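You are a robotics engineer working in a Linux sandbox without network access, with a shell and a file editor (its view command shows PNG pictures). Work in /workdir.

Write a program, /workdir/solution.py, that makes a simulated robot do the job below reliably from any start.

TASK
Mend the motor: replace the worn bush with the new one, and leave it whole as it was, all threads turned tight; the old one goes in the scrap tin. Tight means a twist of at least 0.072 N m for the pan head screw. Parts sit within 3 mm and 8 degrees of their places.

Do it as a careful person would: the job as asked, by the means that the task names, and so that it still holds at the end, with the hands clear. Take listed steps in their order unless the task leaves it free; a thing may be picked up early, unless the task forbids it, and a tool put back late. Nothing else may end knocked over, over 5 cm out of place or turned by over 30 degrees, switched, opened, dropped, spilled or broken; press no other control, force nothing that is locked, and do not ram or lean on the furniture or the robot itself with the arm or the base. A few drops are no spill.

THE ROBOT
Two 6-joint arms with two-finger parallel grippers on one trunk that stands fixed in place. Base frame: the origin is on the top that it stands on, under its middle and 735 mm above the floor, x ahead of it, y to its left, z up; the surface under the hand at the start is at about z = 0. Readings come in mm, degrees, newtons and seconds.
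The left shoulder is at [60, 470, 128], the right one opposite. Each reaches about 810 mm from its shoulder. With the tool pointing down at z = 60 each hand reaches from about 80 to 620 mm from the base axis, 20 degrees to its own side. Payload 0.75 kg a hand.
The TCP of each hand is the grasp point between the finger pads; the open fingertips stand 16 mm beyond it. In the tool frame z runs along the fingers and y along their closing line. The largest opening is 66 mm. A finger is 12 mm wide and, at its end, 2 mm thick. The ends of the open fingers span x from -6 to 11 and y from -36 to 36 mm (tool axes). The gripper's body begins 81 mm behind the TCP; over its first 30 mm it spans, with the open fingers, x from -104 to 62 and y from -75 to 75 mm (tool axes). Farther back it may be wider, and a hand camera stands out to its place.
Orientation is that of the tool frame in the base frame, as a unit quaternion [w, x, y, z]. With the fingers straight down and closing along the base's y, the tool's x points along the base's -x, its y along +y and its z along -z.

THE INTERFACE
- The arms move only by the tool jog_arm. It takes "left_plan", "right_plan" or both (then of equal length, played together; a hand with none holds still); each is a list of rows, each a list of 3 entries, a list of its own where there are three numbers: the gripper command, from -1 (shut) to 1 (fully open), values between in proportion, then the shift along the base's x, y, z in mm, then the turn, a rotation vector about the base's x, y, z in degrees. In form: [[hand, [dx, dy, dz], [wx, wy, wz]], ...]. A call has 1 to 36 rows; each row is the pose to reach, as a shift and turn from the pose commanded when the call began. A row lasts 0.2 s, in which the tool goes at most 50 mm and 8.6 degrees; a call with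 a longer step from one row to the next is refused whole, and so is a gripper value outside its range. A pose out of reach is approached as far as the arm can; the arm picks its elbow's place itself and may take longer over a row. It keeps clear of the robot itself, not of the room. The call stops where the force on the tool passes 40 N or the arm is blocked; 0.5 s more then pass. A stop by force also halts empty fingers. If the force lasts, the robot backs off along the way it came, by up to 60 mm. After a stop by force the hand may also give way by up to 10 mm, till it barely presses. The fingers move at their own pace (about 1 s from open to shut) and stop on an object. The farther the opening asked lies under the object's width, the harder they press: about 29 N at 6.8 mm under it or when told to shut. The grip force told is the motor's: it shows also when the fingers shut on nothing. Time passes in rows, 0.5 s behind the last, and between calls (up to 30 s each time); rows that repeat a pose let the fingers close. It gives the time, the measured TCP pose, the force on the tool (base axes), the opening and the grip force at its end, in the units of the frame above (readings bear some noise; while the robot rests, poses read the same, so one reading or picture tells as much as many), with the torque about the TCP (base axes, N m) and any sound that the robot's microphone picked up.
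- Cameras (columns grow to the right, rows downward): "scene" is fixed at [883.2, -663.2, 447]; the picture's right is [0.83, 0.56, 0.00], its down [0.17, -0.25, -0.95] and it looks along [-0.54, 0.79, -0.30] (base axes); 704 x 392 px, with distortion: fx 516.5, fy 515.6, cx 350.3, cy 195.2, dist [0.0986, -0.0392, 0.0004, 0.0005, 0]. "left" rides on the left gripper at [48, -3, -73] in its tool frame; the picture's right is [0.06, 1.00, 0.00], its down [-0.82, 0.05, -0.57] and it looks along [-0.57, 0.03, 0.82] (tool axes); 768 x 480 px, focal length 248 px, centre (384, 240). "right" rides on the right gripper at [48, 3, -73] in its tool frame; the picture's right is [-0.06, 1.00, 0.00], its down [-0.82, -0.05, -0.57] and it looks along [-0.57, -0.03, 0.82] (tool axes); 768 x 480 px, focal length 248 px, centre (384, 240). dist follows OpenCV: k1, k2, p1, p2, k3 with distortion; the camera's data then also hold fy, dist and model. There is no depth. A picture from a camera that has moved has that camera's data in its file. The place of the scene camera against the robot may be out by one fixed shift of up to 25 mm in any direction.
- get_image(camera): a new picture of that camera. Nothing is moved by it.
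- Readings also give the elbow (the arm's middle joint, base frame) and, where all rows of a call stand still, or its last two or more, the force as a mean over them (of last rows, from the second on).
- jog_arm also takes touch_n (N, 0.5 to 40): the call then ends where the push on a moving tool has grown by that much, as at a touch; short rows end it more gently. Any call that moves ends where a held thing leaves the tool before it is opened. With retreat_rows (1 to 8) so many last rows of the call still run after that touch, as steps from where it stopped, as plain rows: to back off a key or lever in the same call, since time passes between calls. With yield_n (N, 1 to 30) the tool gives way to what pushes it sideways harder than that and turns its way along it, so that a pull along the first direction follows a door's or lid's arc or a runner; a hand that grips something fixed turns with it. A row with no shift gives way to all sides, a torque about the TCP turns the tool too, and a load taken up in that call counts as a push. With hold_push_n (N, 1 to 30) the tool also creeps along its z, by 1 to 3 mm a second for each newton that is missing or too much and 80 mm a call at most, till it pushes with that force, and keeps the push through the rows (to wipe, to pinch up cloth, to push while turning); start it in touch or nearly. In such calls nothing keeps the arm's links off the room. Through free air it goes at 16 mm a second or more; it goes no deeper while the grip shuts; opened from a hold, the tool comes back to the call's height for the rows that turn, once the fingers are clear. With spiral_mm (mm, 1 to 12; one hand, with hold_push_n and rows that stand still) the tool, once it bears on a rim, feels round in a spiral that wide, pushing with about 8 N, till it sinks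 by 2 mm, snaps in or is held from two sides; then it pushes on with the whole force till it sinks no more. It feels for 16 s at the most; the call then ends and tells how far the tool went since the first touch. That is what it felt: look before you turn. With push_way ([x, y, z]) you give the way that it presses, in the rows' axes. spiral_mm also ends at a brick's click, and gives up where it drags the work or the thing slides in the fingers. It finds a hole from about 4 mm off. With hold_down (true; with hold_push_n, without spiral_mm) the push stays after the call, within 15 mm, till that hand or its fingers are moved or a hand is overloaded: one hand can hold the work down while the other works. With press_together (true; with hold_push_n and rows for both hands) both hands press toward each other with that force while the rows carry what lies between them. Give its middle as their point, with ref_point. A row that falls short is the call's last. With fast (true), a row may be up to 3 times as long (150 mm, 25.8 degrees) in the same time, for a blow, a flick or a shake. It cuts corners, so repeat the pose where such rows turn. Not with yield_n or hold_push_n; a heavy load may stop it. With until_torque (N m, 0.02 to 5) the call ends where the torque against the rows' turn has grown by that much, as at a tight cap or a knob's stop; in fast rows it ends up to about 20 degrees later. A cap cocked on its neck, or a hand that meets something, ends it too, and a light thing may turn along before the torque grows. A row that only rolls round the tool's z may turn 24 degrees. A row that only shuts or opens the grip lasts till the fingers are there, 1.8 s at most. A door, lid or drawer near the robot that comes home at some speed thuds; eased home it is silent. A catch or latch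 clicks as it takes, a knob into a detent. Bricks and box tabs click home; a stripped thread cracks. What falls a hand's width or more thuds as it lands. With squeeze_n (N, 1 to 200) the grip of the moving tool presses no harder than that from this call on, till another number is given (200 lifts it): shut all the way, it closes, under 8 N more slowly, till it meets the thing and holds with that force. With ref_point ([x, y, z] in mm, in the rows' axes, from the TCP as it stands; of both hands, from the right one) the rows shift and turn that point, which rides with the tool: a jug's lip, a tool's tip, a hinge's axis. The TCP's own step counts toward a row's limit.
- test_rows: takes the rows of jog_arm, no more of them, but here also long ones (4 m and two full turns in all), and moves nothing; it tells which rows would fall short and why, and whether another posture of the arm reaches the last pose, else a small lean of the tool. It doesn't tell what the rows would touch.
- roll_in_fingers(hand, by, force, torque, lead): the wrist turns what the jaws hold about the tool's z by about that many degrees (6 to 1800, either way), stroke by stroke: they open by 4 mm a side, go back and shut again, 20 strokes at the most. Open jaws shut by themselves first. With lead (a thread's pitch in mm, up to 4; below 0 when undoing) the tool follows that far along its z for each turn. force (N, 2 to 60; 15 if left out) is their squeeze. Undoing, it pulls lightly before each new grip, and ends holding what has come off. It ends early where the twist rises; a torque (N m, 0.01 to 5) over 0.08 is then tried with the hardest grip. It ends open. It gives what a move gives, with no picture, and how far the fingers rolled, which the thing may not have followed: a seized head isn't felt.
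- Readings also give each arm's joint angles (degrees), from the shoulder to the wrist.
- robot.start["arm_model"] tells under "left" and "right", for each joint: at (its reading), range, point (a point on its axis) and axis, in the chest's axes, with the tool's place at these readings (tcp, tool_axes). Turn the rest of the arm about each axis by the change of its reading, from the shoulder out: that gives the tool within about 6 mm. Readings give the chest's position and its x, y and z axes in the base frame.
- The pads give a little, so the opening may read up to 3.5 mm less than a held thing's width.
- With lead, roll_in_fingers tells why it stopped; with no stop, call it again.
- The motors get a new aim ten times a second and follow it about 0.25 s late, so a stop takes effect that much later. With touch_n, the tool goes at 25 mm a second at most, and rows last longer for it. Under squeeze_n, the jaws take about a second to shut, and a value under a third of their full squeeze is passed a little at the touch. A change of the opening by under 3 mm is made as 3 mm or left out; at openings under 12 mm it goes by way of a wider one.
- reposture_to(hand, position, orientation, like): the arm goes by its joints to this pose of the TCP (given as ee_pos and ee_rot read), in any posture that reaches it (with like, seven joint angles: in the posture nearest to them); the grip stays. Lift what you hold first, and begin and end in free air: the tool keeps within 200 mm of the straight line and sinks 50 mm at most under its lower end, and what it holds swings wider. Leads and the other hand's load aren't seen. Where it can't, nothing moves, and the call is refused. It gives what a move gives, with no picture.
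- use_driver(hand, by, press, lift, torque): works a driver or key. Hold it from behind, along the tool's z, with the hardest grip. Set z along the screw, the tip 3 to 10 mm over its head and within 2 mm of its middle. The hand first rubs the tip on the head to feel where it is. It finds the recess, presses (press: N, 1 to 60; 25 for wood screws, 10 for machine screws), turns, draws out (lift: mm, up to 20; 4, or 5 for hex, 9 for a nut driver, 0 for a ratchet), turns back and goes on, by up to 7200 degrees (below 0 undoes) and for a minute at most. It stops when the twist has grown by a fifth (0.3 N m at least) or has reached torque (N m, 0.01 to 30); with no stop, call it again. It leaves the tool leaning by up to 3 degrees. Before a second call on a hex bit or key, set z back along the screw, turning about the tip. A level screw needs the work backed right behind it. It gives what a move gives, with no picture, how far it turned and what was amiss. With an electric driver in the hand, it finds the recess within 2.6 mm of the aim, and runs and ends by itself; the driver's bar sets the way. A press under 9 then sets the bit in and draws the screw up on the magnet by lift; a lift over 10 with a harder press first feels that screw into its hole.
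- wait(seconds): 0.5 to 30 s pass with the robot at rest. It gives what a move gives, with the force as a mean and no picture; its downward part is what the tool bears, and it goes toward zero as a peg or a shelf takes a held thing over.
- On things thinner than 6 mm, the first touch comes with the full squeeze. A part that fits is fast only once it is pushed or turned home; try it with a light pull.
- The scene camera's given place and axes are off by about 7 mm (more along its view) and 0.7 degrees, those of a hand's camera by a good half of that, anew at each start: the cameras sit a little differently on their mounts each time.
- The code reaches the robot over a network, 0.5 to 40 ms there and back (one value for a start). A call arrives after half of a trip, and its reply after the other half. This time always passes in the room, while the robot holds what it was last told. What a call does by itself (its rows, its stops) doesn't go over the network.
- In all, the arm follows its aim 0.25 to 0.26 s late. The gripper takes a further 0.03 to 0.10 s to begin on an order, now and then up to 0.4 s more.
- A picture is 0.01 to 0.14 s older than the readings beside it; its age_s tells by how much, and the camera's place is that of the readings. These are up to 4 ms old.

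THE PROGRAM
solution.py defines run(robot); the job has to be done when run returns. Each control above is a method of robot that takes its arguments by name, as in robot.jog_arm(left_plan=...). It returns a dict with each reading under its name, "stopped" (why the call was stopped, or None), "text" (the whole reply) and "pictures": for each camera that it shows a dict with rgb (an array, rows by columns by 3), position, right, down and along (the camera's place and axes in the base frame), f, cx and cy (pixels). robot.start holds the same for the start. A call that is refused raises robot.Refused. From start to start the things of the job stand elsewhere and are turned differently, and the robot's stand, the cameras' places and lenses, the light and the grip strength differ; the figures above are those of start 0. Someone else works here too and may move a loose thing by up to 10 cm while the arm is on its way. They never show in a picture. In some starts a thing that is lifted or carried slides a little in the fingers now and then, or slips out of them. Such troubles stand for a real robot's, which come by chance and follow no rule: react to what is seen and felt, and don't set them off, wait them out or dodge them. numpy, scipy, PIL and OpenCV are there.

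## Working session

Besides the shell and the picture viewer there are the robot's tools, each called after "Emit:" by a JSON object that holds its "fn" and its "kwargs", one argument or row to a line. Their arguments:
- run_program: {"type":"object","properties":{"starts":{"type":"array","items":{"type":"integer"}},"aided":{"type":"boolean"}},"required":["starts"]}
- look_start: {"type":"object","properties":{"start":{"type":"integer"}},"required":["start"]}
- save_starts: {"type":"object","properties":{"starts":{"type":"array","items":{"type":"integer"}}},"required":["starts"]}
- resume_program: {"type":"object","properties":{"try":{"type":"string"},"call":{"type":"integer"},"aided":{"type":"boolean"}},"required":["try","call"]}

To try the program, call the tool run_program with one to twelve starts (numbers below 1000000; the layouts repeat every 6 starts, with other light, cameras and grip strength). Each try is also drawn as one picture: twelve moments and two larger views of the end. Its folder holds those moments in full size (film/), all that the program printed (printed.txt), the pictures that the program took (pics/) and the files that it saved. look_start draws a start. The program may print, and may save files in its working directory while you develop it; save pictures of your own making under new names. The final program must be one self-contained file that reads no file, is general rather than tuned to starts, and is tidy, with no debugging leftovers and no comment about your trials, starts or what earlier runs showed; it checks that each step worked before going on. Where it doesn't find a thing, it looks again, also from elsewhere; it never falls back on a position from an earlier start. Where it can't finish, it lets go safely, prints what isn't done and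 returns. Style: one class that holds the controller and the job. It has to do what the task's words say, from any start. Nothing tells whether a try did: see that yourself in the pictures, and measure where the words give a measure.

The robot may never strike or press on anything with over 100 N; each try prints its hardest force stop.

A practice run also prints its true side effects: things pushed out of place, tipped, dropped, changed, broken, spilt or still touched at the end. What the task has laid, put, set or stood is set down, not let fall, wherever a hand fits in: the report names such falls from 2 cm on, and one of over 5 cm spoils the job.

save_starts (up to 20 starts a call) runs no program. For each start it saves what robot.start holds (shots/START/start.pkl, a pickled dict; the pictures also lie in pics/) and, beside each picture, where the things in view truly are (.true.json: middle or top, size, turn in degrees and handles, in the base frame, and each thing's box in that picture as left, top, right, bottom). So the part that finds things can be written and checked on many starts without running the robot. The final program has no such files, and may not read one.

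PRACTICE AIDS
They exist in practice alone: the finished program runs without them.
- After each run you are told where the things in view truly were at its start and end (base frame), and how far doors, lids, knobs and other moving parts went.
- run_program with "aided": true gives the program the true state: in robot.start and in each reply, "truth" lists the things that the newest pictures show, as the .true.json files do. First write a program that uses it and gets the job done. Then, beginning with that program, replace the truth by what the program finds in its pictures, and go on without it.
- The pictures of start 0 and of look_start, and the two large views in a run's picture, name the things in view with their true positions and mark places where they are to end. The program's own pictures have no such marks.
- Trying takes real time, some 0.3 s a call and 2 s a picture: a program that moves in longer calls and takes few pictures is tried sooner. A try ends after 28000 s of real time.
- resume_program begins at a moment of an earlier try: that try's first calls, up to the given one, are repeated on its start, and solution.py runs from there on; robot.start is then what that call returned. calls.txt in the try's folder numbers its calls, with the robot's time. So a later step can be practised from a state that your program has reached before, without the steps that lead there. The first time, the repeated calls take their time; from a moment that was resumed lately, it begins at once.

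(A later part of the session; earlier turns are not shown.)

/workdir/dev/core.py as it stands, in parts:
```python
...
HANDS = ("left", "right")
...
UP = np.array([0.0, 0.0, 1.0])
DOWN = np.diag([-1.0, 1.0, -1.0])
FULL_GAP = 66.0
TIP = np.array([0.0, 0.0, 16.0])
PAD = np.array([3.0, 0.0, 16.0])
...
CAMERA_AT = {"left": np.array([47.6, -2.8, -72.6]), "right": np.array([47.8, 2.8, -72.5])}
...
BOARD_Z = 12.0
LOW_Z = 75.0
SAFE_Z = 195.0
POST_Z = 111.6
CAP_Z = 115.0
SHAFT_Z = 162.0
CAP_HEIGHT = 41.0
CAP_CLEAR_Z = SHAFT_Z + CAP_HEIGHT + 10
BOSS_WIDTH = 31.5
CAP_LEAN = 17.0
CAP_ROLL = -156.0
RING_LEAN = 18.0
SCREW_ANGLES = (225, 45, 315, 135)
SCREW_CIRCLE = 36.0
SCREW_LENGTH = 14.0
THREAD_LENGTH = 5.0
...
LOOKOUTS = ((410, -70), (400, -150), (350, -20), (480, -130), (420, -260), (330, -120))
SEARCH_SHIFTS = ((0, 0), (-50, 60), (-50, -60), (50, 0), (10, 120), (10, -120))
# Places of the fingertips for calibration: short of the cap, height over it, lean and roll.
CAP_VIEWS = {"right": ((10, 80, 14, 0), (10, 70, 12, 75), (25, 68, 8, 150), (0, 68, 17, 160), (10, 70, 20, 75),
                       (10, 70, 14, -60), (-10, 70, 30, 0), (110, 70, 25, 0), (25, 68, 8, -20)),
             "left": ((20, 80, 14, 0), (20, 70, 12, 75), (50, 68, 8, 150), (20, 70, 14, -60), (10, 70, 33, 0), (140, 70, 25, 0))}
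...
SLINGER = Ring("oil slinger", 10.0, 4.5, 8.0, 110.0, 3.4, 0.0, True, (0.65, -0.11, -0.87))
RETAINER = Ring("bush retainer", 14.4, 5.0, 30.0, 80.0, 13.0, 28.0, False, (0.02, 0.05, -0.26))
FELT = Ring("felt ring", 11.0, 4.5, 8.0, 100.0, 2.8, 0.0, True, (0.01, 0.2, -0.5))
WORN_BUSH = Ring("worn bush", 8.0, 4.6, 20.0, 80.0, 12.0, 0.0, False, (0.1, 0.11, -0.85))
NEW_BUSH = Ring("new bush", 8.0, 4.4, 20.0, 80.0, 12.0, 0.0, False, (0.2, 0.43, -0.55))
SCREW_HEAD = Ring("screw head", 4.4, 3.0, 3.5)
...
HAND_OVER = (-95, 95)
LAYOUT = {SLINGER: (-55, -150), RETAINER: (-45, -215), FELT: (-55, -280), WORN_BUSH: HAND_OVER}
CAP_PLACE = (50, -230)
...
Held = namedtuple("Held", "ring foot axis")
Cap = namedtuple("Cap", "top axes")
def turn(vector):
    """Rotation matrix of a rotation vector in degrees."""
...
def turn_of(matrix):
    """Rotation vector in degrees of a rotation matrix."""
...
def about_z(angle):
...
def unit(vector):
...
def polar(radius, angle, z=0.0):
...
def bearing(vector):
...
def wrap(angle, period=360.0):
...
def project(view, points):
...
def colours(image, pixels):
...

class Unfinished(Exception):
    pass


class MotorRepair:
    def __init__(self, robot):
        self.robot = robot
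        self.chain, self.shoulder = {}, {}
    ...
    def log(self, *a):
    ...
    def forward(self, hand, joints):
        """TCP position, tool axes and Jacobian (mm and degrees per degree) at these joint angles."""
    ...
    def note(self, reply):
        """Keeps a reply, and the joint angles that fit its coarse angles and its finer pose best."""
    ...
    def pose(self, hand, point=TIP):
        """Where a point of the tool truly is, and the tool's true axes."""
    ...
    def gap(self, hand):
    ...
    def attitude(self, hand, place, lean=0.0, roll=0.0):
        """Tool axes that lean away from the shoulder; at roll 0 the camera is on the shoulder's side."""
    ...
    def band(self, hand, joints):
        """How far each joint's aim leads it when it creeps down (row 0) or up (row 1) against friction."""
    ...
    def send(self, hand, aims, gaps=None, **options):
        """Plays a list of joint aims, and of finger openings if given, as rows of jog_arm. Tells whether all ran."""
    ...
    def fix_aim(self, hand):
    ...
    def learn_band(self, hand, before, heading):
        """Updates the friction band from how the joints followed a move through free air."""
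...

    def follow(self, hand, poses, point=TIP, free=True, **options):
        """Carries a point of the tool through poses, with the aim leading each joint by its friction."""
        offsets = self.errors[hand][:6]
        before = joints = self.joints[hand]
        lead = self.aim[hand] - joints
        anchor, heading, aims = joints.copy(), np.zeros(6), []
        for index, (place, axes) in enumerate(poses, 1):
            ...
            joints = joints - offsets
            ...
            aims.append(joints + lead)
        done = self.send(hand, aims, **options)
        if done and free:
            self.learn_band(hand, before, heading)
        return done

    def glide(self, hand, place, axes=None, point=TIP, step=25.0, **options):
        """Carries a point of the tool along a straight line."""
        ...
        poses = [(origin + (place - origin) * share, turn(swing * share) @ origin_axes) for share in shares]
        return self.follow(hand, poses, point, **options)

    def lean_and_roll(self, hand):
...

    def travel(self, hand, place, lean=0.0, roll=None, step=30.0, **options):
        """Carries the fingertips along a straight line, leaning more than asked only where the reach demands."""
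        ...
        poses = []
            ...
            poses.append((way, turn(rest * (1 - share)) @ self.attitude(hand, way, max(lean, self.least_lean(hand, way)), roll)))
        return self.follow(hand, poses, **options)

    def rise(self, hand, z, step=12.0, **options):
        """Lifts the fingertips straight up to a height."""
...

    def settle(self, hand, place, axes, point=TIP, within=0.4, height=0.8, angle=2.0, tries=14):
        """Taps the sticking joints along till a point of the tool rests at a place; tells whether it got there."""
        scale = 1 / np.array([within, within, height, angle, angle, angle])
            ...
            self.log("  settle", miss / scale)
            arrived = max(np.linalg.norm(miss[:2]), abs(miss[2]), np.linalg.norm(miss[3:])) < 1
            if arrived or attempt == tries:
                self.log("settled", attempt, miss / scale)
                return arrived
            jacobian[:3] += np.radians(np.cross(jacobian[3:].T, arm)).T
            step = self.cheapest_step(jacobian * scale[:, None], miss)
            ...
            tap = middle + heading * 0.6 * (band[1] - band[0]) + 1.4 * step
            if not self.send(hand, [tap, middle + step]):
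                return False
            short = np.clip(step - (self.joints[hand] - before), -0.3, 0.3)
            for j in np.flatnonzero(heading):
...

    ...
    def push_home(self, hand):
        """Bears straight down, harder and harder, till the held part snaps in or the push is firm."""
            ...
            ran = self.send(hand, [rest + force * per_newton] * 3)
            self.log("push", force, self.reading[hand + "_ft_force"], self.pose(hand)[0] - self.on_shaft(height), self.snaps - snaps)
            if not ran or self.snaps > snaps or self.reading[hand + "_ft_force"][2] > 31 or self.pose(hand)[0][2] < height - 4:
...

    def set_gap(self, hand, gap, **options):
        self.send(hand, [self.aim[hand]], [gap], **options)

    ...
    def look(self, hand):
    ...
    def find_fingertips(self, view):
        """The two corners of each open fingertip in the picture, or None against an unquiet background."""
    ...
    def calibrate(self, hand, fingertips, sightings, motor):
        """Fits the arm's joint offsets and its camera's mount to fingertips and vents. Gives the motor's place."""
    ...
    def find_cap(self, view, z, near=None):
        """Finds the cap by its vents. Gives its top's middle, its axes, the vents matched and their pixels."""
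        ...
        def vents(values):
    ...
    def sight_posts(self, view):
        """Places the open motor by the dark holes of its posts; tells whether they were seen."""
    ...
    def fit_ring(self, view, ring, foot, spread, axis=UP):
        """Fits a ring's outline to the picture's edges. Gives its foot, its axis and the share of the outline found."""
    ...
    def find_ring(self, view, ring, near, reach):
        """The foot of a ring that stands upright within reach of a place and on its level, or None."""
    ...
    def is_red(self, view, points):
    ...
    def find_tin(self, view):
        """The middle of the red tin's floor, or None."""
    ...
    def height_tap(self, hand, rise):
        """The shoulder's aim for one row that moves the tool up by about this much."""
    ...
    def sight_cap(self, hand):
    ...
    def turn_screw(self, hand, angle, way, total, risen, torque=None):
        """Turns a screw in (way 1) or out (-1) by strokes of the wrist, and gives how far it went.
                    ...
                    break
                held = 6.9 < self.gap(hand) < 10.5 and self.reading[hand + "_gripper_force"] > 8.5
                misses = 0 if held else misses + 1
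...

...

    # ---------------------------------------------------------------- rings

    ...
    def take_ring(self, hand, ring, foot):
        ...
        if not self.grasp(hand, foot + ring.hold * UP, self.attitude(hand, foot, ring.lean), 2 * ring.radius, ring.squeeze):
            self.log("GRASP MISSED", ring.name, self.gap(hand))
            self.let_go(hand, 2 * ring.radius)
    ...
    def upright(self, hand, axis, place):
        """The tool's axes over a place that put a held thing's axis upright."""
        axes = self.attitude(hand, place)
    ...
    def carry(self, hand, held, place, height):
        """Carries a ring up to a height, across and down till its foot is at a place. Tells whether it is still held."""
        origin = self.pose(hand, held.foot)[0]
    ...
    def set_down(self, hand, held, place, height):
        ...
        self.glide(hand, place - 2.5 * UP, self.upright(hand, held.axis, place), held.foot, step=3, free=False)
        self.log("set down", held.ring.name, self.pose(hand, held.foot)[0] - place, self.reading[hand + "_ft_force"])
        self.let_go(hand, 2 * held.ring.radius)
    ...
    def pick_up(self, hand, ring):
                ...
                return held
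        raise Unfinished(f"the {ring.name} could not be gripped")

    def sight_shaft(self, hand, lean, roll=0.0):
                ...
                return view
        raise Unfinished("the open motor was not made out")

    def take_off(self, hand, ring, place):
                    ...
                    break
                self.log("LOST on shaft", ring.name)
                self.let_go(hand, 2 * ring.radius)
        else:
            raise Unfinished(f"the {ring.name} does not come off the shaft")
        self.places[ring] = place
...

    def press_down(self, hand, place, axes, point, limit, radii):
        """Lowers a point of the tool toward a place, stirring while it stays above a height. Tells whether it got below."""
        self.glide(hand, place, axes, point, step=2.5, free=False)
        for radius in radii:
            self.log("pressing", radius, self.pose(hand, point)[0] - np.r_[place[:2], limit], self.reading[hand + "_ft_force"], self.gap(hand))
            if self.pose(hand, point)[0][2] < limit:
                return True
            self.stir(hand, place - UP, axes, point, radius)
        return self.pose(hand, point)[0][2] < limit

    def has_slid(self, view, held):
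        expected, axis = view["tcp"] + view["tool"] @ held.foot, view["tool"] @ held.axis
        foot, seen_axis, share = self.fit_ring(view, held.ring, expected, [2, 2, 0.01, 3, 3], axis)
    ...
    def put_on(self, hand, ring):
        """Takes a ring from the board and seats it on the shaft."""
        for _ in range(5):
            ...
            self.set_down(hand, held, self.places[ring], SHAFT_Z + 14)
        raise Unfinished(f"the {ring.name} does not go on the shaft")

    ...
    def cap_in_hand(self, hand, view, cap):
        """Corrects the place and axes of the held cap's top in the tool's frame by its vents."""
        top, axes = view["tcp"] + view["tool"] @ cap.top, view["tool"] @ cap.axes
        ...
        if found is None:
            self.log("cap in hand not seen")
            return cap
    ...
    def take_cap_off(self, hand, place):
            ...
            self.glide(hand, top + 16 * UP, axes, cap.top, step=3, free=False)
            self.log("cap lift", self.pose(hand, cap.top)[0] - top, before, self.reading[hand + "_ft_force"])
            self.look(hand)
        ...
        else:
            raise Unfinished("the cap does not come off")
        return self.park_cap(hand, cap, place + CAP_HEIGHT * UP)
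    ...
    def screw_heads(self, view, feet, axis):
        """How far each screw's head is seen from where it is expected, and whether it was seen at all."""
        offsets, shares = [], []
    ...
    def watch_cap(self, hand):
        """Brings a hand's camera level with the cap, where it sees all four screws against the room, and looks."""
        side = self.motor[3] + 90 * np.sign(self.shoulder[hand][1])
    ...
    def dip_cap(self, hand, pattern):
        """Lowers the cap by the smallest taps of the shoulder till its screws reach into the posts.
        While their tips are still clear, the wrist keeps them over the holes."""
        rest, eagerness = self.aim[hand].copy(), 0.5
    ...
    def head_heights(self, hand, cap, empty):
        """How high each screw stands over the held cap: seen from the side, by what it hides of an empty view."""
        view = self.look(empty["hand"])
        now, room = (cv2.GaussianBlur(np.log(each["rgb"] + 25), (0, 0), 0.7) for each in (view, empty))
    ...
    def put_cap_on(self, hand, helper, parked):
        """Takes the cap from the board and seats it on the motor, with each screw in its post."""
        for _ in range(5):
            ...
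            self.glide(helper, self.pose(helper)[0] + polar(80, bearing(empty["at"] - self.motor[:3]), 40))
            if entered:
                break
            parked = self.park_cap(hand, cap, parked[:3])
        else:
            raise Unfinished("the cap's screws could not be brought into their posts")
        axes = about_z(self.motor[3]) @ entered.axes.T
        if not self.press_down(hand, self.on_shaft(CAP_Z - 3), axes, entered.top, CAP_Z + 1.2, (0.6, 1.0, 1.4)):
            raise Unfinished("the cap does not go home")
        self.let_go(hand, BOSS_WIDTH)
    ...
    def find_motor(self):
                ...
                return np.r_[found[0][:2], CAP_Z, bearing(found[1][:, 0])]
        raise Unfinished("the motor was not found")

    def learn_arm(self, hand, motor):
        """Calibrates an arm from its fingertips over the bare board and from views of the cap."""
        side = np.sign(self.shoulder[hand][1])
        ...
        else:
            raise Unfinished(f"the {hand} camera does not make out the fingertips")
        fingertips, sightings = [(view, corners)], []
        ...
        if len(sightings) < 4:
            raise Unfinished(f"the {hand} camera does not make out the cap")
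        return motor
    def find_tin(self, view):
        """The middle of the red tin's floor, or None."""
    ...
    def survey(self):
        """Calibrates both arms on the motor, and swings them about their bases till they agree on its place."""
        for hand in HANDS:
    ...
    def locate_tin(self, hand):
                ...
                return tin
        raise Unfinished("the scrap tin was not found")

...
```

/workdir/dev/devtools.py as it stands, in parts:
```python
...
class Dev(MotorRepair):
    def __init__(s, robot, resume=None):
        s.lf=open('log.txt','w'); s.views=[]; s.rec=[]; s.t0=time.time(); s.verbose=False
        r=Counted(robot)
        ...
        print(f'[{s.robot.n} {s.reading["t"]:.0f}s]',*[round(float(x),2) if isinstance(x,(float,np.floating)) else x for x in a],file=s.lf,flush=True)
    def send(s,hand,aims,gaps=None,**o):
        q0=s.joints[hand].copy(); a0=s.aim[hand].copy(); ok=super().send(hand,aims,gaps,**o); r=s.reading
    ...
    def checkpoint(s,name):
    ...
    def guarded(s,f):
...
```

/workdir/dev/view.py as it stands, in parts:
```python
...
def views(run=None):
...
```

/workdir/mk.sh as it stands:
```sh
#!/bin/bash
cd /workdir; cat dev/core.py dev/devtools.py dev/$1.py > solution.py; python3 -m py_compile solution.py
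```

```bash
cd /workdir && cat > /tmp/ed2.py <<'E'
p='/workdir/dev/core.py'; s=open(p).read()
def rep(a,b,n=1):
    global s
    assert s.count(a)==n,(s.count(a),a)
    s=s.replace(a,b)
def between(a,b,new):
    global s
    i=s.index(a); j=s.index(b,i) if b else len(s)
    s=s[:i]+new+s[j:]
rep('''class Unfinished(Exception):
    pass
''','''class Unfinished(Exception):
    """The job cannot go on."""


class Stopped(Unfinished):
    """A move through free air ended early."""
''')
rep('''        if done and free:
            self.learn_band(hand, before, heading)
        return done
''','''        if free and not done:
            raise Stopped(f"the {hand} arm was stopped on its way")
        if free:
            self.learn_band(hand, before, heading)
''')
rep('''        """Carries a point of the tool through poses, with the aim leading each joint by its friction."""''',
'''        """Carries a point of the tool through poses, with the aim leading each joint by its friction.
        A free move is one that should touch nothing."""''')
rep('def follow(self, hand, poses, point=TIP, free=True, **options):','def follow(self, hand, poses, point=TIP, free=True):')
rep('done = self.send(hand, aims, **options)','done = self.send(hand, aims)')
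rep('point=TIP, step=25.0, **options):','point=TIP, step=25.0, free=True):')
rep('return self.follow(hand, poses, point, **options)','self.follow(hand, poses, point, free)')
rep('roll=None, step=30.0, **options):','roll=None, step=30.0, free=True):')
rep('return self.follow(hand, poses, **options)','self.follow(hand, poses, free=free)')
between('    def rise(self','    def settle(','''    def rise(self, hand, z, step=12.0):
        """Lifts the fingertips straight up to a height."""
        place = self.pose(hand)[0]
        if place[2] < z - 4:
            self.travel(hand, np.r_[place[:2], z], self.lean_and_roll(hand)[0], step=step, free=False)

    def go_over(self, hand, place, lean, roll=0.0):
        """Takes the fingertips up, across and down to a place, high enough to clear what they pass."""
        origin = self.pose(hand)[0]
        way = np.linspace(origin, place, 20)
        height = SAFE_Z if hand == "right" or np.linalg.norm(way[:, :2] - self.motor[:2], axis=1).min() < 120 else LOW_Z
        if np.linalg.norm((place - origin)[:2]) > 20 or abs(self.lean_and_roll(hand)[1] - roll) > 20:
            self.rise(hand, height, step=25.0)
            self.travel(hand, np.r_[place[:2], max(height, place[2])], lean, roll)
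        self.travel(hand, place, lean, roll)

    def withdraw(self, hand):
        """Takes a hand up and out to its own side."""
        self.rise(hand, SAFE_Z)
        self.travel(hand, np.array([400.0, 330.0 * np.sign(self.shoulder[hand][1]), 230.0]), 0.0, 0.0)

''')
rep('''        """Taps the sticking joints along till a point of the tool rests at a place; tells whether it got there."""''',
'''        """Taps the sticking joints along till a point of the tool rests at a place."""''')
rep('''            arrived = max(np.linalg.norm(miss[:2]), abs(miss[2]), np.linalg.norm(miss[3:])) < 1
            if arrived or attempt == tries:
                self.log("settled", attempt, miss / scale)
                return arrived
''','''            if max(np.linalg.norm(miss[:2]), abs(miss[2]), np.linalg.norm(miss[3:])) < 1 or attempt == tries:
                self.log("settled", attempt, miss / scale)
                return
''')
rep('''            if not self.send(hand, [tap, middle + step]):
                return False
''','''            if not self.send(hand, [tap, middle + step]):
                return
''')
rep('''    def set_gap(self, hand, gap, **options):''','''    def press_down(self, hand, place, axes, point, limit, radii):
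        """Lowers a point of the tool toward a place, stirring while it stays above a height. Tells whether it got below."""
        self.glide(hand, place, axes, point, step=2.5, free=False)
        for radius in radii:
            self.log("pressing", radius, self.pose(hand, point)[0] - np.r_[place[:2], limit], self.reading[hand + "_ft_force"], self.gap(hand))
            if self.pose(hand, point)[0][2] < limit:
                break
            circle = place - UP + np.r_[polar(radius, np.arange(0, 361, 45)), [[0, 0, 0]]]
            self.follow(hand, [(way, axes) for way in circle], point, free=False)
        return self.pose(hand, point)[0][2] < limit

    def set_gap(self, hand, gap, **options):''')
between('    # ---------------------------------------------------------------- rings',None,open('/tmp/tail.py').read())
open(p,'w').write(s)
E
cat > /tmp/tail.py <<'E'
    # ---------------------------------------------------------------- handling

    def on_shaft(self, z):
        return np.r_[self.motor[:2], z]

    def beside_motor(self, shift):
        return np.r_[self.motor[:2] + shift, BOARD_Z]

    def in_tool(self, hand, place):
        position, axes = self.pose(hand, np.zeros(3))
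        return axes.T @ (place - position)

    def holds(self, hand, width):
        return width - 5 < self.gap(hand) < width + 2

    def grasp(self, hand, place, axes, width, soft=False):
        """Lowers the open fingers round an upright thing and shuts them. Lets go again if they miss it."""
        self.set_gap(hand, width + 15)
        self.glide(hand, place + 13 * UP, axes, PAD, step=12)
        self.settle(hand, place + 13 * UP, axes, PAD, within=2.0, height=4.0)
        self.glide(hand, place + UP / 2, axes, PAD, step=4, free=False)
        self.settle(hand, place + UP / 2, axes, PAD, within=1.0, height=0.9, tries=8)
        self.set_gap(hand, 0, squeeze_n=3 if soft else 200)
        if self.holds(hand, width):
            return True
        self.log("GRASP MISSED", width, self.gap(hand))
        self.let_go(hand, width)
        return False

    def let_go(self, hand, width):
        self.set_gap(hand, width + 13, squeeze_n=200)
        self.rise(hand, self.pose(hand)[0][2] + 30)

    def bring(self, hand, width, point, way):
        """Carries a point of a held thing through poses. Tells whether the thing is still in the fingers."""
        for place, axes in way:
            try:
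                if np.linalg.norm(place - self.pose(hand, point)[0]) > 5:
                    self.glide(hand, place, axes, point, step=18)
            except Stopped:
                self.note(self.robot.wait(seconds=1.5))
                if self.holds(hand, width):
                    raise
            if not self.holds(hand, width):
                self.log("LOST", width, self.pose(hand)[0])
                self.set_gap(hand, width + 13, squeeze_n=200)
                return False
        return True

    def views_round(self, hand, middle):
        """Gives views from high up, first over a place and then from all round it."""
        self.set_gap(hand, FULL_GAP)
        for shift in SEARCH_SHIFTS:
            place = np.r_[middle[:2] + shift, SAFE_Z]
            if 280 < np.linalg.norm((place - self.shoulder[hand])[:2]) < 660 and place[0] > 300:
                self.go_over(hand, place, 5.0)
                yield self.look(hand)

    # ---------------------------------------------------------------- rings

    def sight_ring(self, hand, ring, near):
        self.go_over(hand, np.r_[near[:2], LOW_Z], RING_LEAN)
        return self.find_ring(self.look(hand), ring, near, 20)

    def search_ring(self, hand, ring, middle):
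        for view in self.views_round(hand, middle):
            rough = self.find_ring(view, ring, np.r_[view["tcp"][:2], BOARD_Z], 150)
            foot = None if rough is None else self.sight_ring(hand, ring, rough)
            if foot is not None:
                return foot
        raise Unfinished(f"the {ring.name} was not found standing on the board")

    def locate(self, hand, ring):
        """Finds a ring on the board: from close above where it was left, else from higher up and all round."""
        self.set_gap(hand, FULL_GAP)
        near = self.places[ring]
        foot = self.sight_ring(hand, ring, near) if np.linalg.norm(near[:2] - self.motor[:2]) > 100 else None
        self.places[ring] = self.search_ring(hand, ring, near) if foot is None else foot
        return self.places[ring]

    def take_ring(self, hand, ring, foot):
        """Grips a standing ring. Gives how it is held, or None."""
        if not self.grasp(hand, foot + ring.hold * UP, self.attitude(hand, foot, RING_LEAN), 2 * ring.radius, ring.soft):
            return None
        view = self.look(hand)
        guess = foot - view["tool"][:, 1] * self.in_tool(hand, foot)[1]
        seen, _, share = self.fit_ring(view, ring, guess, [2, 2, 0.01, 0.01, 0.01])
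        self.log("took", ring.name, self.in_tool(hand, guess), self.in_tool(hand, seen), share, self.gap(hand), self.reading[hand + "_gripper_force"])
        return Held(ring, self.in_tool(hand, seen if share > 0.5 else guess) * [1, 0, 1], view["tool"].T @ UP)

    def pick_up(self, hand, ring):
        for _ in range(4):
            held = self.take_ring(hand, ring, self.locate(hand, ring))
            if held:
                return held
        raise Unfinished(f"the {ring.name} could not be gripped")

    def upright(self, hand, axis, place):
        """The tool's axes over a place that put a held thing's axis upright."""
        axes = self.attitude(hand, place)
        normal = np.cross(axes @ axis, UP)
        return turn(unit(normal + 1e-12) * np.degrees(np.arcsin(np.linalg.norm(normal)))) @ axes

    def carry(self, hand, held, place, height):
        """Carries a ring up to a height, across and down till its foot is at a place. Tells whether it is still held."""
        way = (np.r_[self.pose(hand, held.foot)[0][:2], height], np.r_[place[:2], height], place)
        kept = self.bring(hand, 2 * held.ring.radius, held.foot, [(each, self.upright(hand, held.axis, each)) for each in way])
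        self.places[held.ring] = np.r_[self.pose(hand, held.foot)[0][:2], BOARD_Z]
        return kept

    def set_down(self, hand, held, place, height):
        """Stands a ring at a place. Tells whether it stayed in the fingers till there."""
        if not self.carry(hand, held, place + 12 * UP, height):
            return False
        self.glide(hand, place - 2.5 * UP, self.upright(hand, held.axis, place), held.foot, step=3, free=False)
        self.log("set down", held.ring.name, self.pose(hand, held.foot)[0] - place, self.reading[hand + "_ft_force"])
        self.let_go(hand, 2 * held.ring.radius)
        return True

    def lay_out(self, hand, held, place, height):
        """Stands a ring at a place on the board, and sees that it stands there."""
        for _ in range(3):
            self.set_down(hand, held, place, height)
            if np.linalg.norm(self.locate(hand, held.ring) - place) < 20:
                return
            held = self.pick_up(hand, held.ring)
        raise Unfinished(f"the {held.ring.name} could not be laid out")

    def sight_shaft(self, hand, lean=RING_LEAN, roll=0.0):
        back = unit((self.shoulder[hand] - self.motor[:3]) * [1, 1, 0])
        for short, height in ((0, 20), (15, 20), (30, 20), (0, 40), (45, 35)):
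            self.go_over(hand, self.on_shaft(SHAFT_Z + height) + short * back, lean, roll)
            view = self.look(hand)
            if self.sight_posts(view):
                return view
        raise Unfinished("the open motor was not made out")

    def take_off(self, hand, ring):
        """Draws a ring off the shaft and lays it out on the board."""
        for _ in range(4):
            self.set_gap(hand, 2 * ring.radius + 15)
            self.sight_shaft(hand)
            held = self.take_ring(hand, ring, self.on_shaft(ring.seat))
            if held:
                self.glide(hand, self.on_shaft(SHAFT_Z + 8), None, held.foot, step=6, free=False)
                if self.holds(hand, 2 * ring.radius) and self.pose(hand, held.foot)[0][2] > SHAFT_Z:
                    return self.lay_out(hand, held, self.beside_motor(LAYOUT[ring]), SHAFT_Z + 14)
                self.log("LOST on shaft", ring.name)
                self.let_go(hand, 2 * ring.radius)
        raise Unfinished(f"the {ring.name} does not come off the shaft")

    def has_slid(self, view, held):
        expected, axis = view["tcp"] + view["tool"] @ held.foot, view["tool"] @ held.axis
        foot, seen_axis, share = self.fit_ring(view, held.ring, expected, [2, 2, 0.01, 3, 3], axis)
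        top = held.ring.height * (seen_axis - axis) + foot - expected
        self.log("in hand", held.ring.name, foot - expected, top, np.degrees(seen_axis - axis), share)
        return np.linalg.norm(top) > 2.0

    def slide_on(self, hand, held):
        """Threads a held ring on the shaft and lowers it to its seat. Tells whether the hand got there."""
        ring, axes = held.ring, self.upright(hand, held.axis, self.motor[:3])
        bore = held.foot + ring.lead * held.axis
        view = self.look(hand)
        self.sight_posts(view)
        if self.has_slid(view, held):
            return False
        self.glide(hand, self.on_shaft(SHAFT_Z + 4), axes, bore, step=5, free=False)
        self.settle(hand, self.on_shaft(SHAFT_Z + 3), axes, bore, within=0.5, height=1.5, tries=10)
        if not self.press_down(hand, self.on_shaft(SHAFT_Z - 8), axes, bore, SHAFT_Z - 5, (0.8, 1.2, 1.6, 2.0)):
            return False
        self.glide(hand, self.on_shaft(ring.seat + 10), axes, held.foot, step=6, free=False)
        return self.press_down(hand, self.on_shaft(ring.seat - 3), axes, held.foot, ring.seat + 2.5, (0.6, 1.0, 1.4))

    def seat(self, hand, held, snaps):
        """Pushes a ring home, lets go and looks whether it sits. The retainer must have snapped in or lie low."""
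        ring = held.ring
        for _ in range(3):
            if held:
                if not ring.soft:
                    self.push_home(hand)
                self.let_go(hand, 2 * ring.radius)
            foot, _, share = self.fit_ring(self.sight_shaft(hand), ring, self.on_shaft(ring.seat), [0.3, 0.3, 4, 0.01, 0.01])
            self.log("SEATED", ring.name, foot - self.on_shaft(ring.seat), share, self.snaps - snaps)
            if foot[2] - ring.seat < (1.4 if ring is RETAINER and self.snaps == snaps else 4.5):
                return
            held = self.take_ring(hand, ring, self.on_shaft(foot[2]))
            if held:
                self.glide(hand, self.on_shaft(ring.seat - 3), None, held.foot, step=2.5, free=False)
        raise Unfinished(f"the {ring.name} does not go home")

    def put_on(self, hand, ring):
        """Takes a ring from the board and seats it on the shaft."""
        place = self.places[ring]
        for _ in range(6):
            held, snaps = self.pick_up(hand, ring), self.snaps
            if not self.carry(hand, held, self.on_shaft(SHAFT_Z + 14), SHAFT_Z + 14):
                continue
            down = self.slide_on(hand, held)
            if not self.holds(hand, 2 * ring.radius):
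                self.log("LOST at shaft", ring.name)
                self.let_go(hand, 2 * ring.radius)
                self.sight_shaft(hand)
                down = held = self.take_ring(hand, ring, self.on_shaft(ring.seat))
            if down:
                del self.places[ring]
                return self.seat(hand, held, snaps)
            if held:
                self.log("AGAIN", ring.name)
                self.glide(hand, self.on_shaft(SHAFT_Z + 10), None, held.foot, step=6, free=False)
                self.set_down(hand, held, place, SHAFT_Z + 14)
        raise Unfinished(f"the {ring.name} does not go on the shaft")

    def locate_tin(self, hand):
        for view in self.views_round(hand, self.beside_motor((-30, 280))):
            tin = self.find_tin(view)
            if tin is not None:
                return tin
        raise Unfinished("the scrap tin was not found")

    def scrap(self, hand, ring):
        """Stands a ring in the tin, once the tin's floor is seen below it."""
        place = self.places[ring]
        for _ in range(4):
            tin = self.locate_tin(hand)
            held = self.pick_up(hand, ring)
            if not self.carry(hand, held, tin + 40 * UP, 60.0):
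                continue
            view = self.look(hand)
            floor = self.is_red(view, tin + polar(30, bearing(view["at"] - tin) + np.arange(-100, 101, 10)))
            self.log("over tin", floor.mean())
            if floor.mean() > 0.94:
                self.set_down(hand, held, tin, 56.0)
                return self.withdraw(hand)
            self.set_down(hand, held, place, 60.0)
        raise Unfinished(f"the {ring.name} could not be put in the tin")

    def hand_over(self, hand, ring):
        """Fetches a ring from the hand's own side of the board to where the other hand reaches it."""
        self.places[ring] = self.search_ring(hand, ring, self.beside_motor((-10, 200)))
        self.lay_out(hand, self.pick_up(hand, ring), self.beside_motor(HAND_OVER), 50.0)
        self.withdraw(hand)

    # ---------------------------------------------------------------- cap

    def cap_in_hand(self, view, cap):
        """Corrects the place and axes of the held cap's top in the tool's frame by its vents."""
        top, axes = view["tcp"] + view["tool"] @ cap.top, view["tool"] @ cap.axes
        found = self.find_cap(view, top[2], top)
        if found is None:
            self.log("cap in hand not seen")
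            return cap
        seen = found[1] @ about_z(90 * round(wrap(bearing(axes[:, 0]) - bearing(found[1][:, 0])) / 90))
        self.log("cap in hand", found[0] - top, turn_of(seen @ axes.T), len(found[2]))
        return Cap(view["tool"].T @ (found[0] - view["tcp"]), view["tool"].T @ seen)

    def grip_cap(self, hand, top, yaw):
        """Grips the cap by its boss. Gives how it is held, or None."""
        place = top + 10 * UP
        if not self.grasp(hand, place, about_z(-180 - CAP_ROLL) @ self.attitude(hand, place, CAP_LEAN, 180.0), BOSS_WIDTH):
            return None
        view = self.look(hand)
        return self.cap_in_hand(view, Cap(self.in_tool(hand, top), view["tool"].T @ about_z(yaw)))

    def carry_cap(self, hand, cap, top, yaw):
        """Carries the cap over the shaft's height till its top is at a place. Tells whether it is still held."""
        (origin, first), last = self.pose(hand, cap.top), about_z(yaw) @ cap.axes.T
        kept = self.bring(hand, BOSS_WIDTH, cap.top, [(np.r_[origin[:2], CAP_CLEAR_Z], first),
                                                      (np.r_[top[:2], CAP_CLEAR_Z], last), (top, last)])
        here, axes = self.pose(hand, cap.top)
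        self.parked_cap = np.r_[here[:2], BOARD_Z + CAP_HEIGHT, bearing(axes @ cap.axes[:, 0])]
        return kept

    def locate_cap(self, hand):
        """Finds the cap on the board: from close above where it was left, else from higher up and all round."""
        near, yaw = self.parked_cap[:3], self.parked_cap[3]
        search = self.views_round(hand, near)
        while True:
            if near is not None and np.linalg.norm(near[:2] - self.motor[:2]) > 120:
                self.set_gap(hand, BOSS_WIDTH + 15)
                self.go_over(hand, near + 65 * UP, CAP_LEAN, CAP_ROLL)
                found = self.find_cap(self.look(hand), near[2], near)
                if found is not None:
                    self.parked_cap = np.r_[found[0][:2], near[2], yaw + wrap(bearing(found[1][:, 0]) - yaw, 90)]
                    return self.parked_cap[:3], self.parked_cap[3]
            view = next(search, None)
            if view is None:
                raise Unfinished("the cap was not found standing on the board")
            found = self.find_cap(view, self.parked_cap[2])
            near = None if found is None else np.r_[found[0][:2], self.parked_cap[2]]

    def park_cap(self, hand, cap):
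        """Lifts the held cap off the shaft, stands it on the board and sees that it stands."""
        top = self.beside_motor(CAP_PLACE) + CAP_HEIGHT * UP
        yaw = self.motor[3] + bearing(top - self.shoulder[hand]) - bearing(self.motor[:3] - self.shoulder[hand])
        self.glide(hand, self.on_shaft(CAP_CLEAR_Z), about_z(self.motor[3]) @ cap.axes.T, cap.top, step=10, free=False)
        if not self.holds(hand, BOSS_WIDTH):
            self.let_go(hand, BOSS_WIDTH)
            return False
        if self.carry_cap(hand, cap, top + 12 * UP, yaw):
            self.glide(hand, top - 2.5 * UP, about_z(yaw) @ cap.axes.T, cap.top, step=2.5, free=False)
            self.let_go(hand, BOSS_WIDTH + 3)
        self.locate_cap(hand)
        return True

    def take_cap_off(self, hand):
        """Lifts the cap off with its loose screws hanging in it. If the motor hangs on, undoes them further."""
        for _ in range(4):
            self.set_gap(hand, BOSS_WIDTH + 15)
            self.go_over(hand, self.on_shaft(SHAFT_Z + 20), CAP_LEAN, CAP_ROLL)
            self.sight_cap(hand)
            cap = self.grip_cap(hand, self.motor[:3], self.motor[3])
            if cap is None:
                continue
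            top, axes = self.pose(hand, cap.top)
            self.glide(hand, top + 16 * UP, axes, cap.top, step=3, free=False)
            self.log("cap lift", self.pose(hand, cap.top)[0] - top, self.reading[hand + "_ft_force"])
            if not self.holds(hand, BOSS_WIDTH):
                self.let_go(hand, BOSS_WIDTH)
            elif self.pose(hand, cap.top)[0][2] < top[2] + 11:
                self.glide(hand, top - UP, axes, cap.top, step=3, free=False)
                self.let_go(hand, BOSS_WIDTH)
                for angle in SCREW_ANGLES:
                    self.turn_screw(hand, angle, -1, 500, THREAD_LENGTH - 1)
            elif self.park_cap(hand, cap):
                return
        raise Unfinished("the cap does not come off")

    def screw_heads(self, view, feet, axis):
        """How far each screw's head is seen from where it is expected, and whether it was seen at all."""
        offsets, shares = [], []
        for foot in feet:
            fits = [self.fit_ring(view, SCREW_HEAD, foot + start, [1.5, 1.5, 0.01, 0.01, 0.01], axis)
                    for start in np.r_[[[0, 0, 0]], polar(1.3, [0, 120, 240])]]
            seen, _, share = max(fits, key=lambda fit: fit[2])
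            offsets.append(seen - foot)
            shares.append(share)
        self.log("heads", np.array(offsets)[:, :2].round(1).tolist(), np.array(shares))
        return np.array(offsets), np.array(shares) > 0.7

    def screw_tips(self, view, cap):
        """The middle and axes of the tips of the screws that hang in the cap's wide holes, in the tool's frame."""
        top, axes = view["tcp"] + view["tool"] @ cap.top, view["tool"] @ cap.axes
        holes = polar(SCREW_CIRCLE, SCREW_ANGLES)
        offsets, seen = self.screw_heads(view, top + holes @ axes.T, axes[:, 2])
        offsets = offsets @ axes * seen[:, None] * [1, 1, 0]

        def misses(values):
            return np.linalg.norm(offsets - np.r_[values[:2], 0] - np.radians(values[2]) * np.cross(UP, holes), axis=1) * seen

        values = least_squares(lambda v: np.r_[misses(v) ** 2, 0.05 * v], np.zeros(3)).x
        self.log("pattern", values, misses(values))
        return cap.top + cap.axes @ np.r_[values[:2], -SCREW_LENGTH], cap.axes @ about_z(values[2])

    def watch_cap(self, hand):
        """Brings a hand's camera level with the cap, where it sees all four screws against the room, and looks."""
        side = self.motor[3] + 90 * np.sign(self.shoulder[hand][1])
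        axes = about_z(side + 210) @ turn([0, -80, 0]) @ DOWN
        camera = self.motor[:3] + polar(135, side, 11)
        self.set_gap(hand, 4)
        self.glide(hand, camera - 70 * axes[:, 2] + 30 * UP, axes, CAMERA_AT[hand], step=20)
        self.glide(hand, camera, axes, CAMERA_AT[hand], step=10)
        self.settle(hand, camera, axes, CAMERA_AT[hand], within=2.0, height=1.5, tries=8)
        return self.look(hand)

    def dip_cap(self, hand, tips, pattern):
        """Lowers the cap by the smallest taps of the shoulder till its screws reach into the posts.
        While their tips are still clear, the wrist keeps them over the holes."""
        rest, eagerness = self.aim[hand].copy(), 0.5
        for _ in range(30):
            middle, axes = self.pose(hand, tips)
            levels = middle[2] + polar(SCREW_CIRCLE, SCREW_ANGLES) @ (axes @ pattern)[2]
            self.log("tap", eagerness, middle - self.on_shaft(POST_Z), wrap(bearing(axes @ pattern[:, 0]) - self.motor[3]), np.ptp(levels))
            if levels.max() < POST_Z - 2.6:
                return
            joints = self.joints[hand]
            if levels.min() > POST_Z:
                position, _, jacobian = self.forward(hand, joints + self.errors[hand][:6])
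                lever = jacobian[:3, 3:] + np.radians(np.cross(jacobian[3:, 3:].T, middle - position)).T
                miss = np.r_[self.motor[:2] - middle[:2], wrap(self.motor[3] - bearing(axes @ pattern[:, 0]))]
                rest[3:] += 0.4 * np.linalg.solve(np.r_[lever[:2], jacobian[5:, 3:]], miss)
            rest[1] = joints[1] + (self.band(hand, joints) + self.band_shift[hand]).mean(0)[1]
            self.send(hand, [np.r_[rest[0], self.height_tap(hand, -eagerness), rest[2:]], rest.copy()])
            sunk = middle[2] - self.pose(hand, tips)[0][2]
            eagerness += 0.5 * (int(sunk < 0.5) - int(sunk > 1.8))

    def head_heights(self, hand, cap, empty):
        """How high each screw stands over the held cap: seen from the side, by what it hides of an empty view.
        Also gives the places of their holes."""
        view = self.look(empty["hand"])
        now, room = (cv2.GaussianBlur(np.log(each["rgb"] + 25), (0, 0), 0.7) for each in (view, empty))
        now -= np.median((now - room)[np.abs(room.mean(2) - 4.9) < 0.5], axis=0)
        darkest, brightest = cv2.erode(room, None), cv2.dilate(room, None)
        top, axes = self.pose(hand, cap.top)
        holes = top + polar(SCREW_CIRCLE, SCREW_ANGLES) @ (axes @ cap.axes).T
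        levels, heights = np.arange(0, 11, 0.25), []
        for hole in holes:
            across = unit(np.cross(UP, hole - view["at"]))
            cut = hole + np.arange(-4, 4.1, 0.25)[:, None] * across + levels[:, None, None] * UP
            seen, behind = colours(now, project(view, cut)), project(empty, cut - view["at"] + empty["at"])
            change = np.maximum(seen - colours(brightest, behind), colours(darkest, behind) - seen).max(2)
            hidden = cv2.blur((change > 0.12).astype(np.float32), (9, 3)).max(1) > 0.6
            heights.append(np.max(levels * hidden))
        self.log("heights", np.array(heights), holes[:, 2] - CAP_Z)
        return np.array(heights), holes

    def enter_screws(self, hand, cap, empty):
        """Dips the cap till each screw is in its post; one that has missed it is pushed up and stands proud.
        Gives how the cap is held, or None."""
        for _ in range(3):
            view = self.look(hand)
            cap = self.cap_in_hand(view, cap)
            tips, pattern = self.screw_tips(view, cap)
            self.settle(hand, self.on_shaft(POST_Z + 5.5), about_z(self.motor[3]) @ pattern.T, tips, within=0.9, height=2.0, angle=1.3)
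            hanging, holes = self.head_heights(hand, cap, empty)
            unraised = hanging[np.linalg.norm(holes - empty["at"], axis=1).argsort()[:2]].min()
            self.dip_cap(hand, tips, pattern)
            heights, holes = self.head_heights(hand, cap, empty)
            seats = holes[:, 2] + heights - unraised
            entered, missed = np.maximum(holes[:, 2], CAP_Z + THREAD_LENGTH), POST_Z + SCREW_LENGTH
            self.log("VERDICT", seats - entered, missed - entered)
            if np.all((seats > holes[:, 2] - 2) & (seats < (entered + missed) / 2 + 0.2)):
                return cap
            self.send(hand, [np.r_[self.aim[hand][0], self.height_tap(hand, 7), self.aim[hand][2:]]])
        return None

    def put_cap_on(self, hand, helper):
        """Takes the cap from the board and seats it on the motor, with each screw in its post."""
        for _ in range(6):
            self.sight_shaft(hand, CAP_LEAN, CAP_ROLL)
            cap = self.grip_cap(hand, *self.locate_cap(hand))
            if cap is None or not self.carry_cap(hand, cap, self.on_shaft(CAP_CLEAR_Z), self.motor[3]):
                continue
            empty = self.watch_cap(helper)
            cap = self.cap_in_hand(self.look(hand), cap)
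            self.glide(hand, self.on_shaft(CAP_Z + 21), about_z(self.motor[3]) @ cap.axes.T, cap.top, step=8, free=False)
            entered = self.enter_screws(hand, cap, empty)
            self.glide(helper, self.pose(helper)[0] + polar(80, bearing(empty["at"] - self.motor[:3]), 40))
            if entered or not self.park_cap(hand, cap):
                break
        if not entered:
            raise Unfinished("the cap's screws could not be brought into their posts")
        axes = about_z(self.motor[3]) @ entered.axes.T
        if not self.press_down(hand, self.on_shaft(CAP_Z - 3), axes, entered.top, CAP_Z + 1.5, (0.6, 1.0, 1.4)):
            raise Unfinished("the cap does not go home")
        self.let_go(hand, BOSS_WIDTH)
        self.withdraw(helper)

    # ---------------------------------------------------------------- survey

    def find_motor(self):
        for x, y in LOOKOUTS:
            self.travel("right", np.array([x, y, SAFE_Z]), 8.0, 0.0)
            found = self.find_cap(self.look("right"), CAP_Z)
            self.log("lookout", x, y, None if found is None else (found[0], len(found[2])))
            if found is not None and len(found[2]) >= 20:
                return np.r_[found[0][:2], CAP_Z, bearing(found[1][:, 0])]
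        raise Unfinished("the motor was not found")

    def learn_arm(self, hand, motor):
        """Calibrates an arm from its fingertips over the bare board and from views of the cap."""
        side = np.sign(self.shoulder[hand][1])
        for dx, dy, z in ((-40, 200, 90), (-20, 240, 70), (-60, 170, 70), (0, 200, 110), (-50, 260, 60), (-30, 180, 130)):
            place = np.r_[motor[:2] + [dx, side * (dy - 20 * (side + 1))], z]
            self.travel(hand, np.r_[place[:2], max(z, self.pose(hand)[0][2])], 0.0, 0.0)
            self.travel(hand, place, 0.0, 0.0)
            view = self.look(hand)
            corners = self.find_fingertips(view)
            self.log("fingertips", hand, corners is not None)
            if corners is not None:
                break
        else:
            raise Unfinished(f"the {hand} camera does not make out the fingertips")
        fingertips, sightings = [(view, corners)], []
        self.calibrate(hand, fingertips, sightings, motor)
        self.rise(hand, SAFE_Z, step=25.0)
        back = unit((self.shoulder[hand] - motor[:3]) * [1, 1, 0])
        for short, height, lean, roll in CAP_VIEWS[hand]:
            self.travel(hand, motor[:3] + short * back + height * UP, lean, roll)
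            view = self.look(hand)
            found = self.find_cap(view, CAP_Z, motor[:3])
            self.log("  vents", None if found is None else len(found[2]))
            if found is not None:
                sightings.append((view, found[2], found[3]))
                motor = self.calibrate(hand, fingertips, sightings, motor)
        if len(sightings) < 4:
            raise Unfinished(f"the {hand} camera does not make out the cap")
        return motor

    def survey(self):
        """Calibrates both arms on the motor, and swings them about their bases till they agree on its place."""
        for hand in HANDS:
            self.fix_aim(hand)
        self.withdraw("left")
        right = self.learn_arm("right", self.find_motor())
        self.withdraw("right")
        left = self.learn_arm("left", right)
        self.withdraw("left")
        arms = {"left": left[:3] - self.shoulder["left"], "right": right[:3] - self.shoulder["right"]}
        swings = np.degrees(np.linalg.solve(np.c_[np.cross(UP, arms["left"]), np.cross(arms["right"], UP)][:2], (right - left)[:2]))
        for hand, swing in zip(HANDS, swings):
            self.errors[hand][0] += swing * self.chain[hand]["axes"][0, 2]
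        self.motor = np.r_[self.shoulder["right"] + about_z(swings[1]) @ arms["right"], right[3] + swings[1]]
        self.log("SURVEY", swings, self.motor)

    # ---------------------------------------------------------------- the job

    def steps(self):
        """The job in its order: what each step is called, its method and its arguments."""
        screws = list(enumerate(SCREW_ANGLES, 1))
        return [
            ("find the motor", self.survey),
            *((f"undo screw {number}", self.undo_screw, "right", angle) for number, angle in screws),
            ("take the cap off", self.take_cap_off, "right"),
            *((f"take the {ring.name} off", self.take_off, "right", ring) for ring in (SLINGER, RETAINER, FELT, WORN_BUSH)),
            ("make way for the left hand", self.withdraw, "right"),
            ("put the worn bush in the scrap tin", self.scrap, "left", WORN_BUSH),
            ("fetch the new bush", self.hand_over, "left", NEW_BUSH),
            *((f"put the {ring.name} on", self.put_on, "right", ring) for ring in (NEW_BUSH, FELT, RETAINER, SLINGER)),
            ("put the cap on", self.put_cap_on, "right", "left"),
            *((f"tighten screw {number}", self.tighten_screw, "right", angle) for number, angle in screws),
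            ("take the hand away", self.withdraw, "right")]

    def stand_down(self, hand):
        """Lowers what a hand holds till it bears on something, lets go of it and withdraws."""
        try:
            if self.grip[hand] == -1 and self.gap(hand) > 11:
                place, lean = self.pose(hand)[0], self.lean_and_roll(hand)[0]
                for z in np.arange(place[2] - 6, BOARD_Z - 6, -6):
                    self.travel(hand, np.r_[place[:2], z], lean, step=3, free=False)
                    if self.pose(hand)[0][2] > z + 7:
                        break
            self.set_gap(hand, self.gap(hand) + 10, squeeze_n=200)
            self.withdraw(hand)
        except (Unfinished, self.robot.Refused) as reason:
            print(f"The {hand} hand is not clear: {reason}.")

    def mend(self):
        steps = self.steps()
        for done, (_, method, *arguments) in enumerate(steps):
            try:
                method(*arguments)
            except (Unfinished, self.robot.Refused) as reason:
                for hand in HANDS:
                    self.stand_down(hand)
                print(f"Stopped: {reason}. Not done: {'; '.join(step[0] for step in steps[done:])}.")
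                return
        print("The new bush is in, the motor is whole with its screws tight, and the worn bush is in the scrap tin.")


def run(robot):
    MotorRepair(robot).mend()
E
python3 /tmp/ed2.py && python3 -m py_compile dev/core.py && (python3 -m pyflakes dev/core.py 2>&1 | head); for f in runs/050_*/log.txt; do awk '/CHECKPOINT/{c=$4} /STOP/{n[c]++} END{for(k in n) printf "%s:%d ",k,n[k]; print ""}' $f; done | tr '\n' ' '
```

```text
python3.13: No module named pyflakes
u45:6 u315:1  u45:6 capon:3 t225:2 t45:7 t315:4 u315:2  u45:2 u315:3   u45:1 u315:1  u45:2  u315:2  capon:3 t225:3 u225:1 t45:4 t315:5  u45:2 u315:2  capon:2 t225:3 t45:4 t315:5 u315:1  u45:2 u315:3  u225:1  
```

```bash
cd /workdir && python3 - <<'E'
p='/workdir/dev/core.py'; s=open(p).read()
def rep(a,b,n=1):
    global s
    assert s.count(a)==n,(s.count(a),a)
    s=s.replace(a,b)
rep('''            entered = self.enter_screws(hand, cap, empty)
''','''            entered = self.holds(hand, BOSS_WIDTH) and self.enter_screws(hand, cap, empty)
''')
rep('''            if entered or not self.park_cap(hand, cap):
                break
        if not entered:
''','''            if entered:
                break
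            if not self.park_cap(hand, cap):
                self.take_cap_off(hand)
        else:
''')
open(p,'w').write(s)
p='/workdir/dev/devtools.py'; s=open(p).read()
rep('''    def send(s,hand''','''    def note(s,reply):
        o=super().note(reply)
        if 'heard' in reply.get('text',''): s.log('HEARD',reply['text'].partition('heard:')[2].split('\\n')[0],reply.get('heard'))
        return o
    def send(s,hand''')
rep("s.lf=open('log.txt','w');","s.lf=open('log.txt','w'); s.snaps=0;")
open(p,'w').write(s)
E
cat > dev/full.py <<'E'
def heads(s):
    T=[t for t in s.robot.truth or [] if 'centre' in t]
    cap=[t for t in T if 'end cap' in t['name']]; H=[t for t in T if 'head' in t['name']]
    out=[]
    for a in SCREW_ANGLES:
        h=[t for t in H if abs(wrap(bearing(np.array(t['centre'])-[430,-50,0])-a))<30]
        out.append((h[0]['centre'][2],h[0]['tilt']) if h else None)
    return [(t['centre'],t['tilt']) for t in cap],out
class D2(Dev):
    offs=[]
    def head_heights(s,hand,cap,empty):
        h=super().head_heights(hand,cap,empty); s.views[-1].update(cap=s.pose(hand,cap.top)[0],capaxes=s.pose(hand)[1]@cap.axes,empty=empty['id'],heights=h[0]); s.log('TRUE',heads(s)); return h
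    def screw_tips(s,view,cap):
        t,p=super().screw_tips(view,cap)
        if s.offs:
            o=s.offs.pop(0); t=t+p@np.array(o); s.log('OFFSET',o)
        return t,p
def T(s,*n):
    return [(t['name'][-8:],t['centre'],t['tilt']) for t in s.robot.truth or [] if any(k in t['name'] for k in n) and 'centre' in t]
NAMES='cal u225 u45 u315 u135 capoff off0 off1 off2 off3 way scrap swap on0 on1 on2 on3 capon t225 t45 t315 t135 end'.split()
def go(s):
    steps=s.steps()
    if not hasattr(s,'step'): s.step=0
    while s.step<len(steps):
        name=NAMES[s.step]; _,f,*a=steps[s.step]; f(*a); s.step+=1; s.checkpoint(name)
        s.log('TRUTH',T(s,'head','cap','customer') if name[0] in 'cute' else T(s,'bush','felt','retainer','slinger','customer'))
RESUME=None
def run(robot):
    s=D2(robot,RESUME); s.guarded(lambda: go(s))
E
cat dev/full.py > dev/exp28.py; cat >> dev/exp28.py <<'E'
def run(robot):
    s=D2(robot,'/workdir/runs/041_start3/ck_on3.pkl'); s.parked_cap=s.parked; s.places={}
    def f():
        s.take_off('right',SLINGER); s.take_off('right',RETAINER); s.step=NAMES.index('on2'); go(s)
    s.guarded(f)
E
./mk.sh exp28
```

```text
(no output)
```

Emit:
{"fn": "resume_program", "kwargs": {
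  "try": "041_start3",
  "call": 640,
  "aided": true
}}

```text
start 3: the program ran to its end; ended at 2470 s after 615 calls; force stops 0; side effects: none; picture: runs/052_start3/film.png
truly, at the start (base frame, mm): new bush middle [480.0, 100.0, 22.0], turned 90.0 degrees; vented end cap middle [430.0, -50.0, 104.0], turned 90.0 degrees; pan head screw middle [405.0, -75.0, 110.0], turned 90.0 degrees; pan head screw middle [455.0, -75.0, 110.0], turned 90.0 degrees; pan head screw middle [455.0, -24.0, 110.0], turned 90.0 degrees; scrap tin top [390.0, 250.0, 16.0], turned 90.0 degrees; motor leaflet middle [180.0, -73.0, 133.0], turned 88.0 degrees; customer motor middle [415.0, -50.0, 87.0], turned 90.0 degrees; scrap tin middle [390.0, 250.0, 23.0], turned 90.0 degrees; motor service board middle [460.0, -50.0, 19.0], turned 90.0 degrees; service screwdriver middle [560.0, 240.0, 27.0], turned -90.0 degrees
truly, at the end (base frame, mm): vented end cap middle [428.0, -49.0, 103.0], turned 90.0 degrees; pan head screw middle [402.0, -24.0, 110.0], turned 142.0 degrees; pan head screw middle [403.0, -75.0, 110.0], turned 149.0 degrees; pan head screw middle [454.0, -74.0, 110.0], turned 100.0 degrees; pan head screw middle [453.0, -23.0, 110.0], turned 98.0 degrees; worn bush middle [391.0, 252.0, 26.0], turned 124.0 degrees; scrap tin top [390.0, 250.0, 16.0], turned 90.0 degrees; scrap tin middle [390.0, 250.0, 23.0], turned 90.0 degrees; service screwdriver middle [560.0, 240.0, 27.0], turned -90.0 degrees; customer motor middle [413.0, -49.0, 87.0], turned 91.0 degrees; motor leaflet middle [180.0, -73.0, 133.0], turned 88.0 degrees; motor service board middle [460.0, -50.0, 19.0], turned 90.0 degrees
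```

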